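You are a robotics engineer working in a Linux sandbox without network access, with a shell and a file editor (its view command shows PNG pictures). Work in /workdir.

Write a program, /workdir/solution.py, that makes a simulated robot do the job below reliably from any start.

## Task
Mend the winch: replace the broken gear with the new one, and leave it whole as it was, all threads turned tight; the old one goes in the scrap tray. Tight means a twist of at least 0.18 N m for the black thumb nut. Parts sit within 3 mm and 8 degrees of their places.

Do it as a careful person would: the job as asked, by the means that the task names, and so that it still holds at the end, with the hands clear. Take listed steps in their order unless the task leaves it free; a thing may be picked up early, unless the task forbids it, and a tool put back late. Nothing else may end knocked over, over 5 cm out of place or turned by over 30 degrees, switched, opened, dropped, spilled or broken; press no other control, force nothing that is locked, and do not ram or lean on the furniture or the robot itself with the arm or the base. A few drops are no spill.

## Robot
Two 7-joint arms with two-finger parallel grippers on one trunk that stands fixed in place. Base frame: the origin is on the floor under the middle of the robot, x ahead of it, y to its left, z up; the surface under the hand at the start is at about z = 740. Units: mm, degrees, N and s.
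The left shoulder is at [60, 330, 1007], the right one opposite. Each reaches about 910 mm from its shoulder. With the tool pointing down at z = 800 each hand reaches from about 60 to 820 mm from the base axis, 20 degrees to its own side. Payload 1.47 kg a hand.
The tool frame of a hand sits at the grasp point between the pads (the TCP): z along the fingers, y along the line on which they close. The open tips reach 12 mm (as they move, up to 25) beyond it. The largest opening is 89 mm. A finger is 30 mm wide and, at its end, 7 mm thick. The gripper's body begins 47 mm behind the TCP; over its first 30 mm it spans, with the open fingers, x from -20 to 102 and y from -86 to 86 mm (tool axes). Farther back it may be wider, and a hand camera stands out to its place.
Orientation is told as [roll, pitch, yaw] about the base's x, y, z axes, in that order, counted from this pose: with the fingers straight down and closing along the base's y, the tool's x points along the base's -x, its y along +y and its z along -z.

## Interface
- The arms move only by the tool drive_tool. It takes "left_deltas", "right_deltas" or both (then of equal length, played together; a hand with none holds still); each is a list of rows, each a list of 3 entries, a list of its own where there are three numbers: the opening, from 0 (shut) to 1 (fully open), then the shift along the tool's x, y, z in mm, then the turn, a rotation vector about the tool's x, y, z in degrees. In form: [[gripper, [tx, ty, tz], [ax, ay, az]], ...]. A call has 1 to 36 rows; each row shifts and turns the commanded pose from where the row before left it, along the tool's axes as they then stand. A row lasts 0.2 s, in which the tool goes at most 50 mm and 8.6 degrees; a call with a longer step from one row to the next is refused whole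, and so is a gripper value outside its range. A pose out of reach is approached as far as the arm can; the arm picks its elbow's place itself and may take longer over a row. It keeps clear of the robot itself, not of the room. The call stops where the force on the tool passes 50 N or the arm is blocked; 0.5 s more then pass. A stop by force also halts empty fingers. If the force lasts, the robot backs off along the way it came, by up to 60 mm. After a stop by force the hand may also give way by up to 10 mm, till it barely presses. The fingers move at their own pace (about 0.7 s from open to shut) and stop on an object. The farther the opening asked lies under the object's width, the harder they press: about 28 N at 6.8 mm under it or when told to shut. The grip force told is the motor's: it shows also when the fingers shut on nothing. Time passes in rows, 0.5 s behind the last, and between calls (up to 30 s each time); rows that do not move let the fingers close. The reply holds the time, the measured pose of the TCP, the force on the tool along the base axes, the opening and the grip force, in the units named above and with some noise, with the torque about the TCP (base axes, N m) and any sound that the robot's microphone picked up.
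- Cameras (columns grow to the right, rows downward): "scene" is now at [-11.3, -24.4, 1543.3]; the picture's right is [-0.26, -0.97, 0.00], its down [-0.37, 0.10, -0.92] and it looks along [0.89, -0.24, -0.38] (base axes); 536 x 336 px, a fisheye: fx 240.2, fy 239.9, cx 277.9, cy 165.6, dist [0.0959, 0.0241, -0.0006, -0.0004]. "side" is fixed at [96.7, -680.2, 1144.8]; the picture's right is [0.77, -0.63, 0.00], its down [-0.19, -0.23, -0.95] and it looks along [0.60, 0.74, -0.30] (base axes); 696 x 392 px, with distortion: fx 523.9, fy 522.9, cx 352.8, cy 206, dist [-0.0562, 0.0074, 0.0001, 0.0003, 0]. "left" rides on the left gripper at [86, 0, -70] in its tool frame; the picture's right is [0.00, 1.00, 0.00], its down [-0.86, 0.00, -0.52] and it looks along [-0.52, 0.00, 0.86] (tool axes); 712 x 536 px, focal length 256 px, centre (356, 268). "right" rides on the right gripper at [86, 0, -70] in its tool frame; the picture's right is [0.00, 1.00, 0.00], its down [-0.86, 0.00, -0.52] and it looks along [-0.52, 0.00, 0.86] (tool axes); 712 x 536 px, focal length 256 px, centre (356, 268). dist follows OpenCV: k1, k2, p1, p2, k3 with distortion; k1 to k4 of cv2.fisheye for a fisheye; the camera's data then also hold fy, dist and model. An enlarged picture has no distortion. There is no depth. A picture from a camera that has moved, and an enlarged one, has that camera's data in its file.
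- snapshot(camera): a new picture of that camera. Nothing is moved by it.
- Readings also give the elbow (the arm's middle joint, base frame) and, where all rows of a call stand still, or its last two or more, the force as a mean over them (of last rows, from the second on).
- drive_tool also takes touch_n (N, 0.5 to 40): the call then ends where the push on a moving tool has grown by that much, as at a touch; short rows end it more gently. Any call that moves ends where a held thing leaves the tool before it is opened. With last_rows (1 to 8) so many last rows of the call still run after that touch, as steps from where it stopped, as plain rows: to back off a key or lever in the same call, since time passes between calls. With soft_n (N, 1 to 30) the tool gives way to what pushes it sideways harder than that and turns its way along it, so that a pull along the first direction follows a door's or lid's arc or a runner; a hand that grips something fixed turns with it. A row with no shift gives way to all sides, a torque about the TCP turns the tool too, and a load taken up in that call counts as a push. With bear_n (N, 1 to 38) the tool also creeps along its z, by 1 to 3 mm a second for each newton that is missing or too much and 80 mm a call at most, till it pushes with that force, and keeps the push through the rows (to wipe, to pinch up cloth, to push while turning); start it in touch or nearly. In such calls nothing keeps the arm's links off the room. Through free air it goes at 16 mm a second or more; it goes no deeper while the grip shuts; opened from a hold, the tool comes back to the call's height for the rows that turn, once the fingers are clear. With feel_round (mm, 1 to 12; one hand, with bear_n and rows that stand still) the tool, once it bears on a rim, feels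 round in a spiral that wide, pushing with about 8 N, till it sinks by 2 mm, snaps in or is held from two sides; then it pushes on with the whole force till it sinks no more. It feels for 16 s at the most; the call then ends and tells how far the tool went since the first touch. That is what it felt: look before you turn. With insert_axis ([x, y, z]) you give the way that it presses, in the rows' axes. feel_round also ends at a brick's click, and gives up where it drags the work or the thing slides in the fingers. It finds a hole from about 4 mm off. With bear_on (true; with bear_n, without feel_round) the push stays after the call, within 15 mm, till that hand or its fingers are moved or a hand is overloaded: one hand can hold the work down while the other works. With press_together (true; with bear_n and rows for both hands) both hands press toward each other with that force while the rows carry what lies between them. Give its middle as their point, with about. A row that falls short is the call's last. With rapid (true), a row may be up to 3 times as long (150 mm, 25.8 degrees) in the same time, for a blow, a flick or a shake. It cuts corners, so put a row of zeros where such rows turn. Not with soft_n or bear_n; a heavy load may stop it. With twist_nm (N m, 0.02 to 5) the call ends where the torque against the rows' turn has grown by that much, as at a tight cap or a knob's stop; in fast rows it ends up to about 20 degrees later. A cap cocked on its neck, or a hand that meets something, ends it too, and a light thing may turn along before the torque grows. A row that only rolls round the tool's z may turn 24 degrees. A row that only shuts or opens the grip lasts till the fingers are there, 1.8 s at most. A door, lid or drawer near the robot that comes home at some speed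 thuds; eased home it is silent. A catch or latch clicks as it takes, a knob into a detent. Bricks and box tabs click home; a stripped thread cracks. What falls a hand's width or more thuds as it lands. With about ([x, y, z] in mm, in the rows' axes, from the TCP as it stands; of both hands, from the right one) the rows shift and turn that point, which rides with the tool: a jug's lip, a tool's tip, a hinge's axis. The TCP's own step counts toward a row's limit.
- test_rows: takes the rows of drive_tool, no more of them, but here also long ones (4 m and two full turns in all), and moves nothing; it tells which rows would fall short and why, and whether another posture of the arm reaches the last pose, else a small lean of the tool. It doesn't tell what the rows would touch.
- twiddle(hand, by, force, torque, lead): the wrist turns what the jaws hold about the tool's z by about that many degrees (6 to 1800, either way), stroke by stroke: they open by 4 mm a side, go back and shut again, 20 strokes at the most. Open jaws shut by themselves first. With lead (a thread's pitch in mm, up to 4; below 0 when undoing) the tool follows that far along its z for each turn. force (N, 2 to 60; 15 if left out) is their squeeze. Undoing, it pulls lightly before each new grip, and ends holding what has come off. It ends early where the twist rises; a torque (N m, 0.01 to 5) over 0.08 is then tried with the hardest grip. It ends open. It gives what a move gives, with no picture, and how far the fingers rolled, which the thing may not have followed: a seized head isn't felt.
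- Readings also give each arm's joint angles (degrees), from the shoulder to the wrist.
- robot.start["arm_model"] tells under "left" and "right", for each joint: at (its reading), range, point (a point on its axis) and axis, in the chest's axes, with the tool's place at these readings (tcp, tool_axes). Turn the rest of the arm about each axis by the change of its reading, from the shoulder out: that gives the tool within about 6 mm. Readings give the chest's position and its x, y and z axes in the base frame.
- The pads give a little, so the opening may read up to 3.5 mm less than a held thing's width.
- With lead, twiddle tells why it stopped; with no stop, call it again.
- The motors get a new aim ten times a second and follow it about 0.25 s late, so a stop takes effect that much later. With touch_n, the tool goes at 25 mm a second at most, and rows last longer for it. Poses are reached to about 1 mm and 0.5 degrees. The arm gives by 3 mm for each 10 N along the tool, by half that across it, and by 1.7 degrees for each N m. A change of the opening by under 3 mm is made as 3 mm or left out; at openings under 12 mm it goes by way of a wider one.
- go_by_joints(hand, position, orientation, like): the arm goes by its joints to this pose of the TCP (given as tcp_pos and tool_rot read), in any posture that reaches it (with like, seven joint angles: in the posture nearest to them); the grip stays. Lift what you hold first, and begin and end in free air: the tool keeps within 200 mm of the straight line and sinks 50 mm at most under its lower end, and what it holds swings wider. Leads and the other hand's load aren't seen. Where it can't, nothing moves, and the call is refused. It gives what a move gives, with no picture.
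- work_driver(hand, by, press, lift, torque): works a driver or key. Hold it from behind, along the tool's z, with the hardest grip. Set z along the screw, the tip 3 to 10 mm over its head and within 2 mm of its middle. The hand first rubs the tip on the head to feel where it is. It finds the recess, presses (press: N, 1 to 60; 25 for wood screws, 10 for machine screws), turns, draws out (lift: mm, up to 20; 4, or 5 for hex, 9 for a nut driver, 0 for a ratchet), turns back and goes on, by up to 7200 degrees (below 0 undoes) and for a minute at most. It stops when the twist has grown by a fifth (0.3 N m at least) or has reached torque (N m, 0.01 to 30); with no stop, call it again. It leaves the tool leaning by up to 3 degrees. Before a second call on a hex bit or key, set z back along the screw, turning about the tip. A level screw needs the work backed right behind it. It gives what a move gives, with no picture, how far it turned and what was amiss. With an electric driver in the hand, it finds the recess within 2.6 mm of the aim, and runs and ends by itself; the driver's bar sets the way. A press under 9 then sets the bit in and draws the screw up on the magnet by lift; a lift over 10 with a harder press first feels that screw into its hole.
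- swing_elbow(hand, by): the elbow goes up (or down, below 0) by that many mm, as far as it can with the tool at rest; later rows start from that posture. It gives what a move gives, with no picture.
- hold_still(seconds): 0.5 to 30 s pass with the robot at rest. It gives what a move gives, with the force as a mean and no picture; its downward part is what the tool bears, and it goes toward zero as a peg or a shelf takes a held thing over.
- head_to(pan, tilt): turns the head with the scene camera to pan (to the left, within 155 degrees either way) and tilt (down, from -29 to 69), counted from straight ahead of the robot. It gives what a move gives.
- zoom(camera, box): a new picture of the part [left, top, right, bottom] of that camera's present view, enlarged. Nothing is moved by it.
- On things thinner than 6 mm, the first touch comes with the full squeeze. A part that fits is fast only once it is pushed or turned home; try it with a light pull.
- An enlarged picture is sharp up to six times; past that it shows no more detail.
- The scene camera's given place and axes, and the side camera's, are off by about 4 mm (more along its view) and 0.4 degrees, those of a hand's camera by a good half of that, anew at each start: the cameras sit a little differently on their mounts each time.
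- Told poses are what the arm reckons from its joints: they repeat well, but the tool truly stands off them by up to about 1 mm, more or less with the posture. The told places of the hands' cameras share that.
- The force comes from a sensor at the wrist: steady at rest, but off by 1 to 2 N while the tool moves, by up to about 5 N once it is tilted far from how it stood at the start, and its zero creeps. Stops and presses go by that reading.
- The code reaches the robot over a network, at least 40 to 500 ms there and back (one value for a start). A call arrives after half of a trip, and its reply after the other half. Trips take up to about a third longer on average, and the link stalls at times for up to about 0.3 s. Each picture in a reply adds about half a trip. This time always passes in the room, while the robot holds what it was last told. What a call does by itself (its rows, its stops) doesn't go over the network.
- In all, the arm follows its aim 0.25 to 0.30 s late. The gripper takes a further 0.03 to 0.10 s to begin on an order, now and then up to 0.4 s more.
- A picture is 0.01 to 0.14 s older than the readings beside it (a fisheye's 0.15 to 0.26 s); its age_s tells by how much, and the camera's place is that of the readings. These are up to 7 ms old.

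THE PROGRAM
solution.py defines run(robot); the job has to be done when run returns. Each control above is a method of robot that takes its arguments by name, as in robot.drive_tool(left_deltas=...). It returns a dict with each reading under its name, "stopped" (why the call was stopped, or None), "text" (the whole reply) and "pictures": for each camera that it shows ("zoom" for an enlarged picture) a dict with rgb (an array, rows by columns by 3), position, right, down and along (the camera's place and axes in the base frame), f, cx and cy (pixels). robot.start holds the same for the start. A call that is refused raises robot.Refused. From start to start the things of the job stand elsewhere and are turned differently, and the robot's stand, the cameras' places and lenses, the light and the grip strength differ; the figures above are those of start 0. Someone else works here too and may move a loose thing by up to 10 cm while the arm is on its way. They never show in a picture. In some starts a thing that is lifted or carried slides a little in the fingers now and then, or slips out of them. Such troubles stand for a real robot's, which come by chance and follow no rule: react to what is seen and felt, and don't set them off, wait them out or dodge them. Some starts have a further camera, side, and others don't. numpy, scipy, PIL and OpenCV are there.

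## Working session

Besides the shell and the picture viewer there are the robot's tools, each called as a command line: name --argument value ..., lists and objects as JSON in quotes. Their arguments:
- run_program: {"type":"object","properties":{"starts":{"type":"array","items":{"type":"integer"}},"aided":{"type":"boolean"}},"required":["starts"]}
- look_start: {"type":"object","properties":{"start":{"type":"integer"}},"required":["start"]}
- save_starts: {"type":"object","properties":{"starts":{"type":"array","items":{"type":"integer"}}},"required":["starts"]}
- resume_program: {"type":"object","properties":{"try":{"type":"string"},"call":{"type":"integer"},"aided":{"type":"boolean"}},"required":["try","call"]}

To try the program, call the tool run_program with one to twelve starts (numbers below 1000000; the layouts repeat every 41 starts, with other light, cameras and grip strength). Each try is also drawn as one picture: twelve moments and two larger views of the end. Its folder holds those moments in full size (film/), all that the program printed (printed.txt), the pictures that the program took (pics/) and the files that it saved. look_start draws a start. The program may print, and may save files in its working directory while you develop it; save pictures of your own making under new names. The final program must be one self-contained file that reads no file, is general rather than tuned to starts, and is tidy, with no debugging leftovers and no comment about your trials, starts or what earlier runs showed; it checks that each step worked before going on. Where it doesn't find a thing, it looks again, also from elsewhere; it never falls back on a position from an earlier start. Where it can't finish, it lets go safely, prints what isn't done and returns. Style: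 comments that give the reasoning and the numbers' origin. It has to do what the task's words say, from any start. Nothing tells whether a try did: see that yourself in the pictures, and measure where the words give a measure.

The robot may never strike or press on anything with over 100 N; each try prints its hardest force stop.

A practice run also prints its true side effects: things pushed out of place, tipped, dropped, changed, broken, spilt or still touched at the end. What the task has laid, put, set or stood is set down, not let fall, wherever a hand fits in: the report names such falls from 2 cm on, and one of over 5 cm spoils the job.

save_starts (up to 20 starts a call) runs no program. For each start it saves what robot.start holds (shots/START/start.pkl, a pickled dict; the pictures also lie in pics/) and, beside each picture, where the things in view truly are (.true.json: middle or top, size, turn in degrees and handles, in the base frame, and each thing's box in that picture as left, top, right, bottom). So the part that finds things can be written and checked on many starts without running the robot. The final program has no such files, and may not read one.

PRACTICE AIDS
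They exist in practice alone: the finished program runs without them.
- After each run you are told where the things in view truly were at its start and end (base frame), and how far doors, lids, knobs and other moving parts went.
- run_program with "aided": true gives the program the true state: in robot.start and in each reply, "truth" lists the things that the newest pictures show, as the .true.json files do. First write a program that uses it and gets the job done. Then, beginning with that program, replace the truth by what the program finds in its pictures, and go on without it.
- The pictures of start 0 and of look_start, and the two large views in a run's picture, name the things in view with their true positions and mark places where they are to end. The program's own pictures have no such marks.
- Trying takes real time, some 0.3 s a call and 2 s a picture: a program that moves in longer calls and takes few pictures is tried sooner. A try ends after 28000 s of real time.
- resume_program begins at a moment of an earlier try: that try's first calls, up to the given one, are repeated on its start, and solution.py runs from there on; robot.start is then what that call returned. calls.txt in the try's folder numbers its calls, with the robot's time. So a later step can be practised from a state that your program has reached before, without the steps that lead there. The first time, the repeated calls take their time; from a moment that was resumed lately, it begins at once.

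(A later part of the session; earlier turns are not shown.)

```bash
cd /workdir; ls; ls runs dev; cat dev/lib2.py; cat runs/007_start0/solution.py
```

```text
dev
pics
runs
shots
solution.py
start0
dev:
cams.py
col.py
el.py
lib.py
lib2.py
m.png
m2.png
mont.py
summ.py

runs:
003_start0
004_start0
005_start0
006_start0
007_start0
007_start1
007_start13
007_start2
007_start26
007_start9
008_start1
009_start13
010_start13
import numpy as np, cv2, pickle
from scipy.spatial.transform import Rotation
DOWN = np.diag([-1.0, 1.0, -1.0]); UP=np.array([0,0,1.0])
def turn(v): return Rotation.from_rotvec(v, degrees=True).as_matrix()
def rotvec(R): return Rotation.from_matrix(R).as_rotvec(degrees=True)
def pose(p,R=np.eye(3)):
    T=np.eye(4); T[:3,:3]=R; T[:3,3]=p; return T
def tool(p,yaw=0,lean=0): return pose(p,turn([0,0,yaw])@turn([0,-lean,0])@DOWN)
def up(T,h): return pose(T[:3,3]+h*UP,T[:3,:3])
def tip(w): return 25.2-55.6+np.sqrt(55.6**2-((w-18)/2)**2)
class Hand:
    def __init__(s,robot,name,st):
        s.r=robot; s.n=name; s.st=st; s.sign=1 if name=='left' else -1
        s.aim=s.pose; s.opening=89 if s.get('grip_force')<5 and s.w>80 else (0 if s.get('grip_force')>5 else s.w)
        s.shoulder=np.array([60,330*s.sign,1007.])
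    def get(s,k): return s.st['last'][s.n+'_'+k]
    @property
    def pose(s): return pose(s.get('tcp_pos'),Rotation.from_euler('xyz',s.get('tool_rot'),degrees=True).as_matrix()@DOWN)
    @property
    def w(s): return s.get('grip_width')
    def drive(s,rows,**k):
        for i in range(0,len(rows),36):
            o=s.r.drive_tool(**{s.n+'_deltas':rows[i:i+36]},**k); s.st['last']=o
            if o['stopped']: break
        return o
    def rows(s,T,step=40,ang=8):
        rv=rotvec(s.aim[:3,:3].T@T[:3,:3]); d=T[:3,3]-s.aim[:3,3]
        n=int(max(1,np.ceil(np.linalg.norm(d)/step),np.ceil(np.linalg.norm(rv)/ang)))
        rows=[[s.opening/89,((s.aim[:3,:3]@turn(rv*i/n)).T@d/n).tolist(),(rv/n).tolist()] for i in range(n)]
        s.aim=T.copy(); return rows
    def still(s,n): return [[s.opening/89,[0,0,0],[0,0,0]]]*n
    def move(s,*Ts,step=40,exact=False,tag='move',**k):
        rows=[]; A=s.aim.copy()
        if step<=15 and not k: k={'touch_n':8}
        for T in Ts: rows+=s.rows(T,step)
        o=s.drive(rows+(s.still(2) if exact else []),**k)
        if o['stopped']:
            if 'on the row' in o['stopped']:
                d=T[:3,3]-A[:3,3]; s.aim=pose(A[:3,3]+d*((s.pose[:3,3]-A[:3,3])@d)/(d@d),T[:3,:3])
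            else: s.aim=s.pose
        s.show(tag,T)
        if o['stopped'] and tag in('move','park'): raise SystemError(o['stopped'])
        return o
    def grip(s,mm):
        s.opening=mm; o=s.drive(s.still(1)); s.show('grip'); return o
    def show(s,tag,T=None):
        o=s.st['last']
        extra=[l for l in o['text'].split('\n') if not l.startswith(('left','right','chest','head','time_s','stops so'))]
        print(s.n[0],tag,o['time_s'],s.get('tcp_pos'),s.get('tool_rot'),'' if T is None else np.round(s.pose[:3,3]-T[:3,3],1),'F',s.get('ft_force'),'T',s.get('ft_torque'),'w',s.w,s.get('grip_force'),'q7',s.get('joint angles')[6],[e[:200].replace('the force on the tool changed by as much as was asked; the commanded pose now lies on the row\'s line, as far along as the tool got','TOUCH') for e in extra] or '')
    def bearing(s,p): return np.degrees(np.arctan2(*(np.asarray(p)-s.shoulder)[1::-1]))
    def reach(s,T):
        ax=T[:3,3]-247*T[:3,2]; d=ax-s.shoulder; along=d@T[:3,2]
        return np.hypot(np.sqrt(d@d-along**2)-76,along)
    def yaw_for(s,p): return s.bearing(p)+20*s.sign
    def lean_for(s,*ps):
        for lean in range(0,40,2):
            if all(s.reach(tool(p,s.yaw_for(p),lean))<632 for p in ps): return lean
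        return lean
import numpy as np, cv2, pickle
from scipy.spatial.transform import Rotation
DOWN = np.diag([-1.0, 1.0, -1.0]); UP=np.array([0,0,1.0])
def turn(v): return Rotation.from_rotvec(v, degrees=True).as_matrix()
def rotvec(R): return Rotation.from_matrix(R).as_rotvec(degrees=True)
def pose(p,R=np.eye(3)):
    T=np.eye(4); T[:3,:3]=R; T[:3,3]=p; return T
def tool(p,yaw=0,lean=0): return pose(p,turn([0,0,yaw])@turn([0,-lean,0])@DOWN)
def up(T,h): return pose(T[:3,3]+h*UP,T[:3,:3])
def tip(w): return 25.2-55.6+np.sqrt(55.6**2-((w-18)/2)**2)
class Hand:
    def __init__(s,robot,name,st):
        s.r=robot; s.n=name; s.st=st; s.sign=1 if name=='left' else -1
        s.aim=s.pose; s.opening=89 if s.get('grip_force')<5 and s.w>80 else (0 if s.get('grip_force')>5 else s.w)
        s.shoulder=np.array([60,330*s.sign,1007.])
    def get(s,k): return s.st['last'][s.n+'_'+k]
    @property
    def pose(s): return pose(s.get('tcp_pos'),Rotation.from_euler('xyz',s.get('tool_rot'),degrees=True).as_matrix()@DOWN)
    @property
    def w(s): return s.get('grip_width')
    def drive(s,rows,**k):
        for i in range(0,len(rows),36):
            o=s.r.drive_tool(**{s.n+'_deltas':rows[i:i+36]},**k); s.st['last']=o
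            if o['stopped']: break
        return o
    def rows(s,T,step=40,ang=8):
        rv=rotvec(s.aim[:3,:3].T@T[:3,:3]); d=T[:3,3]-s.aim[:3,3]
        n=int(max(1,np.ceil(np.linalg.norm(d)/step),np.ceil(np.linalg.norm(rv)/ang)))
        rows=[[s.opening/89,((s.aim[:3,:3]@turn(rv*i/n)).T@d/n).tolist(),(rv/n).tolist()] for i in range(n)]
        s.aim=T.copy(); return rows
    def still(s,n): return [[s.opening/89,[0,0,0],[0,0,0]]]*n
    def move(s,*Ts,step=40,exact=False,tag='move',**k):
        rows=[]
        if step<=15 and not k: k={'touch_n':8}
        for T in Ts: rows+=s.rows(T,step)
        o=s.drive(rows+(s.still(2) if exact else []),**k)
        if o['stopped'] or np.linalg.norm(s.pose[:3,3]-T[:3,3])>2.5: s.aim=s.pose
        s.show(tag,T)
        if o['stopped'] and tag in('move','park'): raise SystemError(o['stopped'])
        return o
    def grip(s,mm):
        s.opening=mm; o=s.drive(s.still(1)); s.show('grip'); return o
    def show(s,tag,T=None):
        o=s.st['last']
        extra=[l for l in o['text'].split('\n') if not l.startswith(('left','right','chest','head','time_s','stops so'))]
        print(s.n[0],tag,o['time_s'],s.get('tcp_pos'),s.get('tool_rot'),'' if T is None else np.round(s.pose[:3,3]-T[:3,3],1),'F',s.get('ft_force'),'T',s.get('ft_torque'),'w',s.w,s.get('grip_force'),'q7',s.get('joint angles')[6],[e[:70] for e in extra] or '')
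    def bearing(s,p): return np.degrees(np.arctan2(*(np.asarray(p)-s.shoulder)[1::-1]))
    def reach(s,T):
        ax=T[:3,3]-247*T[:3,2]; d=ax-s.shoulder; along=d@T[:3,2]
        return np.hypot(np.sqrt(d@d-along**2)-76,along)
    def yaw_for(s,p): return s.bearing(p)+20*s.sign
    def lean_for(s,*ps):
        for lean in range(0,40,2):
            if all(s.reach(tool(p,s.yaw_for(p),lean))<632 for p in ps): return lean
        return lean
def run(robot):
    try: job(robot)
    except SystemError as e:
        print('ABORT',e); robot.snapshot(camera='side'); robot.snapshot(camera='left'); robot.snapshot(camera='right')
def job(robot):
    st={'last':robot.start}
    L=Hand(robot,'left',st); R=Hand(robot,'right',st)
    th={}
    def see(h,names=(),zoom=False):
        o=robot.snapshot(camera=h.n if h else 'side')
        pickle.dump({'last':{k:v for k,v in st['last'].items() if k not in('pictures',)},'truth':o['truth']},open(f'meta_{len(seen):03d}.pkl','wb')); seen.append(0)
        for t in o['truth']: th[t['name']]=t
        print('   SEE',[(t['name'],t.get('centre'),t['yaw'],t.get('tilt')) for t in o['truth'] if t['name'] in names],'tcp',h.get('tcp_pos') if h else '')
        if zoom: robot.zoom(camera=h.n,box=[223,170,489,370])
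    seen=[]
    for t in robot.start['truth']: th[t['name']]=t
    C=lambda n:np.array(th[n].get('centre',th[n].get('top')),float)
    NUT,PL,OLD,NEW='black thumb nut','red bridge plate','broken gear','new gear'
    S=C(NUT)*[1,1,0]
    park=lambda h:h.move(tool([380,360*h.sign,980],0),tag='park')
    W,O=(L,R) if S[1]>=0 else (R,L)
    park(O)
    def at(p,z): return np.array([p[0],p[1],z])
    y0=W.yaw_for(S); y1=y0+W.sign*120
    lo,hi=sorted([y0,y1])
    W.move(tool(at(S,900)-[30,0,0],y0),exact=True); see(W)
    W.opening=38
    W.move(tool(at(S,860),lo)); W.move(tool(at(S,828.7),lo),step=12,exact=True)
    def roll(h,deg,rise):
        n=int(np.ceil(abs(deg)/24)); rows=[[h.opening/89,[0,0,0],[0,0,-deg/n]]]*n
        h.aim=h.aim@pose([0,0,0],turn([0,0,-deg])); return rows
    for k in range(26):
        W.opening=0; rows=W.still(1)+roll(W,120,0)+W.rows(up(W.aim,0.333))+W.still(1)
        W.drive(rows); W.show('undo%d'%k)
        if k>=15:
            T=W.aim.copy(); o=W.move(up(T,5.0),tag='pull',step=1,touch_n=3)
            if not o['stopped']: break
            W.move(T,tag='back')
        W.opening=35; W.drive(W.still(1)+roll(W,-120,0)+W.still(1))
    W.move(up(W.aim,20),step=8); see(W,[NUT],True)
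    g=C(NEW)
    spots=[S+[dx,dy,0] for dx in(-140,-200,-260) for dy in (0,-60,60,-120,120)]
    ps=min((S+[dx,dy,0] for dx in(-150,-200,-260) for dy in (0,-60,-120)),key=lambda p:np.linalg.norm(p-S)+1e4*(abs(g[0]-p[0])<90 and abs(g[1]-p[1])<190))
    ns=min(spots,key=lambda p:np.linalg.norm(p-S)+1e4*(np.linalg.norm((g-p)[:2])<120)+1e4*(abs(ps[0]-p[0])<70 and abs(ps[1]-p[1])<170))
    print('spots',ps,ns)
    def putdown(h,T,open_to,name):
        h.move(pose(at(T[:3,3],h.aim[2,3]),T[:3,:3]),step=30); see(h,[name])
        h.move(up(T,8),step=20); h.move(up(T,-6),step=1.5,touch_n=3,tag='touch'); h.grip(open_to)
        h.move(up(h.aim,70)); see(h,[name])
    putdown(W,tool(at(ns,766.7),W.yaw_for(ns)),42,NUT)
    py=90*W.sign
    W.opening=46
    W.move(tool(at(C(PL),870),py)); see(W); W.move(tool(at(C(PL),821.5),py),step=15,exact=True); W.grip(0)
    W.move(up(W.aim,12),step=3); W.move(up(W.aim,15),step=8); see(W,[PL])
    putdown(W,tool(at(ps,765.5),py),46,PL)
    if W is L: park(L)
    # old gear
    lean=R.lean_for(at(S,860)); print('lean',lean)
    def hub(h,p,z0,lean,yaw=None):
        yaw=h.yaw_for(p) if yaw is None else yaw
        a=np.radians(lean); tipc=at(p,z0+8+1.5+15*np.sin(a))
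        T=tool(tipc,yaw,lean); return pose(tipc-T[:3,2]*(25.2-0)+T[:3,0]*0,T[:3,:3])
    T=hub(R,S,773,lean); R.opening=32
    R.move(up(T,120)); R.move(up(T,50),exact=True); see(R,[OLD],True)
    R.move(T,step=12,exact=True); R.grip(0); R.move(up(R.aim,14),step=3); R.move(up(R.aim,32),step=6); see(R,[OLD],True)
    putdown(R,hub(R,C('scrap'),744,lean),34,OLD)
    park(R)
    g=C(NEW); lean=L.lean_for(at(S,860),at(g,830)); print('lean',lean)
    L.opening=40
    for i in range(3):
        g=C(NEW); T=hub(L,g,740,lean); L.move(up(T,70),exact=True); see(L,[NEW])
        if np.linalg.norm(g-C(NEW))<2: break
    see(L,[NEW],True)
    L.move(T,step=15,exact=True); L.grip(0); L.move(up(T,80),step=15); see(L,[NEW],True)
    T=hub(L,S,773,lean)
    L.move(up(T,48),step=30,exact=True); see(L,[NEW],True)
    L.move(up(T,-2),step=2,touch_n=4,tag='insert'); see(L,[NEW],True)
    for k in range(8):
        if L.pose[2,3]<T[2,3]+2: break
        Rz=pose(S)@pose([0,0,0],turn([0,0,3]))@pose(-S)
        T=Rz@T; L.move(Rz@up(L.aim,0.5),tag='twist'); L.move(up(T,-2),step=2,touch_n=4,tag='insert')
    L.grip(32); L.move(up(L.aim,60),step=15); see(L,[NEW,'motor pinion','winch drum'],True)
    if W is R: park(L)
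    W.opening=50
    for i in range(3):
        g=C(PL); yy=(th[PL]['yaw']+90+90)%180-90+py; T=tool(at(g,765.9),yy); W.move(up(T,100),exact=True); see(W,[PL])
        if np.linalg.norm(g-C(PL))<2: break
    W.move(T,step=15,exact=True); W.grip(0); W.move(up(T,80),step=15); see(W,[PL])
    T=tool(at(S,821.9)+[0,-13,0],py)
    W.move(up(T,24),step=30,exact=True); see(W,[PL])
    W.move(up(T,-3),step=2,touch_n=4,tag='insert'); W.grip(44); W.move(up(W.aim,50)); see(W,[PL])
    for i in range(3):
        g=C(NUT); T=tool(at(g,766.7),W.yaw_for(g)); W.move(up(T,90),exact=True); see(W,[NUT])
        if np.linalg.norm(g-C(NUT))<2: break
    W.move(T,step=15,exact=True); W.grip(0); W.move(up(T,80),step=15); see(W,[NUT],True)
    T=tool(at(S,828.7),hi)
    W.move(up(T,18),step=30,exact=True); see(W,[NUT],True)
    W.move(up(T,3),step=1.5,touch_n=3,tag='insert'); see(W,[NUT])
    W.move(up(W.aim,-1.0),tag='press')
    for k in range(26):
        W.opening=0; W.drive(W.still(1)); o=W.drive(roll(W,-120,0)+W.rows(up(W.aim,-0.333)),twist_nm=0.1); W.show('do%d'%k)
        if o['stopped']: W.aim=W.pose; break
        W.opening=35; W.drive(W.still(1)+roll(W,120,0)+W.still(1))
        if k in (0,3): see(W,[NUT])
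    for k in range(6):
        W.drive(roll(W,-3,0)+W.still(2)); W.show('tight')
        if abs(W.get('ft_torque')[2])>0.3: break
    W.grip(40); W.move(up(W.aim,80)); see(W,[NUT,PL,NEW])
```

```bash
cd /workdir; ls shots/0 shots/0/pics; cat shots/0/pics/000_left.true.json; cat shots/0/pics/000_left.json; cat dev/lib.py; cat dev/mont.py
```

```text
shots/0:
pics
start.pkl

shots/0/pics:
000_left.json
000_left.png
000_left.true.json
000_right.json
000_right.png
000_right.true.json
000_scene.json
000_scene.png
000_scene.true.json
000_side.json
000_side.png
000_side.true.json
{"time_s": 0.0, "things": [{"name": "motor pinion", "centre": [646.0, 41.0, 784.0], "size": [34.0, 34.0, 22.0], "yaw": -90.0, "tilt": 0, "foot_top_z": [773.0, 795.0], "box": [270, 297, 289, 307]}, {"name": "winch drum", "centre": [646.0, -55.0, 784.0], "size": [65.0, 65.0, 22.0], "yaw": -90.0, "tilt": 0, "foot_top_z": [773.0, 795.0], "box": [208, 290, 244, 306]}, {"name": "new gear", "centre": [663.0, 308.0, 751.0], "size": [55.0, 55.0, 22.0], "yaw": 4.0, "tilt": 0, "foot_top_z": [740.0, 762.0], "box": [405, 290, 433, 314]}, {"name": "red bridge plate", "centre": [646.0, -13.0, 799.0], "size": [206.0, 28.0, 6.0], "yaw": -90.0, "tilt": 0, "foot_top_z": [796.0, 802.0], "box": [185, 306, 305, 321]}, {"name": "black thumb nut", "centre": [646.0, 0.0, 808.0], "size": [26.0, 26.0, 13.0], "yaw": -90.0, "tilt": 0, "foot_top_z": [802.0, 815.0], "box": [243, 311, 260, 325]}, {"name": "broken gear", "centre": [648.0, 0.0, 784.0], "size": [55.0, 50.0, 22.0], "yaw": -90.0, "tilt": 0, "foot_top_z": [773.0, 795.0], "box": [242, 295, 271, 306]}, {"name": "scrap", "top": [626.0, -290.0, 744.0], "size": [124.0, 104.0], "yaw": -90.0}, {"name": "scrap tray", "centre": [626.0, -290.0, 755.0], "size": [130.0, 110.0, 30.0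], "yaw": -90.0, "tilt": 0, "foot_top_z": [740.0, 770.0], "box": [46, 261, 154, 317]}]}{"position": [340.1, 179.4, 1150.7], "right": [-0.0, 1.0, -0.0011], "down": [0.8563, 0.0005, 0.5164], "along": [0.5165, -0.0009, -0.8563], "f": 256.4, "cx": 356.0, "cy": 268.0, "age_s": 0.024}import numpy as np, cv2, pickle
from scipy.spatial.transform import Rotation as Rot
DOWN = np.diag([-1.0, 1.0, -1.0])
def rot_of(rpy): return Rot.from_euler('xyz', rpy, degrees=True).as_matrix() @ DOWN
class Arm:
    def __init__(s, robot, name, st):
        s.r=robot; s.n=name; s.st=st; s.g=st['last'][name+'_grip_width']/89
        s.g=min(1,max(0,s.g))
    @property
    def p(s): return np.array(s.st['last'][s.n+'_tcp_pos'])
    @property
    def R(s): return rot_of(s.st['last'][s.n+'_tool_rot'])
    @property
    def F(s): return np.array(s.st['last'][s.n+'_ft_force'])
    @property
    def w(s): return s.st['last'][s.n+'_grip_width']
    def drive(s, rows, **k):
        o=s.r.drive_tool(**{s.n+'_deltas':rows}, **k); s.st['last']=o; return o
    def rows(s,p,R,step=40,ang=8,p0=None,R0=None):
        p0=s.p if p0 is None else p0; R0=s.R if R0 is None else R0
        rv=Rot.from_matrix(R0.T@R).as_rotvec(degrees=True)
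        n=int(max(1,np.ceil(np.linalg.norm(p-p0)/step),np.ceil(np.linalg.norm(rv)/ang)))
        rows=[];Rc=R0
        for i in range(n):
            rows.append([float(s.g),(Rc.T@(p-p0)/n).tolist(),(rv/n).tolist()])
            Rc=Rc@Rot.from_rotvec(rv/n,degrees=True).as_matrix()
        return rows
    def go(s,p,rpy=None,step=40,**k):
        R=s.R if rpy is None else rot_of(rpy)
        rows=s.rows(np.array(p,float),R,step)
        for i in range(0,len(rows),36):
            o=s.drive(rows[i:i+36],**k)
        s.show('go',o)
        return o
    def grip(s,mm,n=1):
        s.g=mm/89
        o=s.drive([[s.g,[0,0,0],[0,0,0]]]*n); s.show('grip',o); return o
    def show(s,tag,o):
        print(tag,'t',o['time_s'],o[s.n+'_tcp_pos'],o[s.n+'_tool_rot'],'F',o[s.n+'_ft_force'],'T',o[s.n+'_ft_torque'],'w',o[s.n+'_grip_width'],o[s.n+'_grip_force'],'stop',o['stopped'],'pics',list(o.get('pictures',{})))
def project(pic,P):
    d=np.asarray(P,float)-pic['position']
    z=d@pic['along']
    return np.stack([pic['cx']+pic['f']*(d@pic['right'])/z,pic['cy']+pic['f']*(d@pic['down'])/z],-1)
import sys, cv2, numpy as np
def mont(files,cols,w,out):
    ims=[]
    for f in files:
        im=cv2.imread(f); im=cv2.resize(im,(w,int(im.shape[0]*w/im.shape[1])),interpolation=cv2.INTER_AREA)
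        cv2.putText(im,f[-28:],(3,12),0,0.4,(0,255,255),1); ims.append(im)
    h=max(i.shape[0] for i in ims)
    ims=[np.pad(i,((0,h-i.shape[0]),(0,0),(0,0))) for i in ims]
    while len(ims)%cols: ims.append(np.zeros_like(ims[0]))
    cv2.imwrite(out,np.vstack([np.hstack(ims[i:i+cols]) for i in range(0,len(ims),cols)]))
if __name__=='__main__': mont(sys.argv[4:],int(sys.argv[2]),int(sys.argv[3]),sys.argv[1])
```

```bash
cd /workdir; ls runs/003_start0/pics runs/005_start0/pics | head -120; ls runs/007_start0/pics | head -100
```

```text
runs/003_start0/pics:
000_left.json
000_left.png
000_right.json
000_right.png
000_scene.json
000_scene.png
000_side.json
000_side.png
003_left.json
003_left.png
004_zoom.json
004_zoom.png
007_left.json
007_left.png
008_zoom.json
008_zoom.png
010_left.json
010_left.png
013_left.json
013_left.png
014_zoom.json
014_zoom.png
018_left.json
018_left.png
019_zoom.json
019_zoom.png
020_zoom.json
020_zoom.png
021_zoom.json
021_zoom.png
023_zoom.json
023_zoom.png

runs/005_start0/pics:
057_zoom.json
057_zoom.png
061_left.json
061_left.png
064_left.json
064_left.png
068_left.json
068_left.png
069_zoom.json
069_zoom.png
070_zoom.json
070_zoom.png
077_left.json
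077_left.png
078_zoom.json
078_zoom.png
081_left.json
081_left.png
084_left.json
084_left.png
088_left.json
088_left.png
089_zoom.json
089_zoom.png
095_left.json
095_left.png
099_left.json
099_left.png
100_zoom.json
100_zoom.png
101_zoom.json
101_zoom.png
103_left.json
103_left.png
104_zoom.json
104_zoom.png
106_left.json
106_left.png
107_zoom.json
107_zoom.png
108_zoom.json
108_zoom.png
000_left.json
000_left.png
000_right.json
000_right.png
000_scene.json
000_scene.png
000_side.json
000_side.png
003_left.json
003_left.png
077_left.json
077_left.png
078_zoom.json
078_zoom.png
081_left.json
081_left.png
086_left.json
086_left.png
089_left.json
089_left.png
094_left.json
094_left.png
097_left.json
097_left.png
102_left.json
102_left.png
107_right.json
107_right.png
108_zoom.json
108_zoom.png
114_right.json
114_right.png
115_zoom.json
115_zoom.png
117_right.json
117_right.png
123_right.json
123_right.png
127_left.json
127_left.png
128_left.json
128_left.png
129_zoom.json
129_zoom.png
133_left.json
133_left.png
134_zoom.json
134_zoom.png
137_left.json
137_left.png
138_zoom.json
138_zoom.png
140_left.json
140_left.png
141_zoom.json
141_zoom.png
162_left.json
162_left.png
163_zoom.json
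163_zoom.png
165_left.json
165_left.png
170_left.json
170_left.png
172_left.json
172_left.png
177_left.json
177_left.png
179_left.json
179_left.png
184_left.json
184_left.png
185_zoom.json
185_zoom.png
187_left.json
187_left.png
188_zoom.json
188_zoom.png
190_left.json
190_left.png
195_left.json
195_left.png
207_left.json
207_left.png
267_left.json
267_left.png
```

View /workdir/start0/pics/000_left.png

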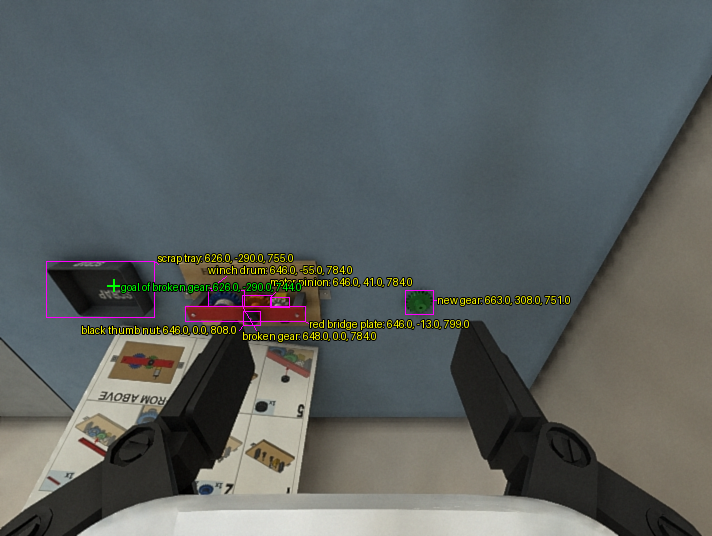

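View /workdir/start0/pics/000_scene.png

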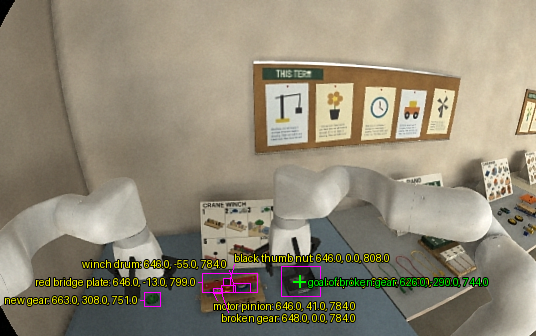

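```bash
cd /workdir; python3 dev/mont.py dev/m.png 3 660 runs/007_start0/pics/{003_left,077_left,081_left,086_left,089_left,094_left,097_left,102_left,107_right}.png; python3 dev/mont.py dev/m2.png 3 660 runs/007_start0/pics/{114_right,117_right,127_left,133_left,137_left,140_left,165_left,177_left,187_left}.png
```

```text
(no output)
```

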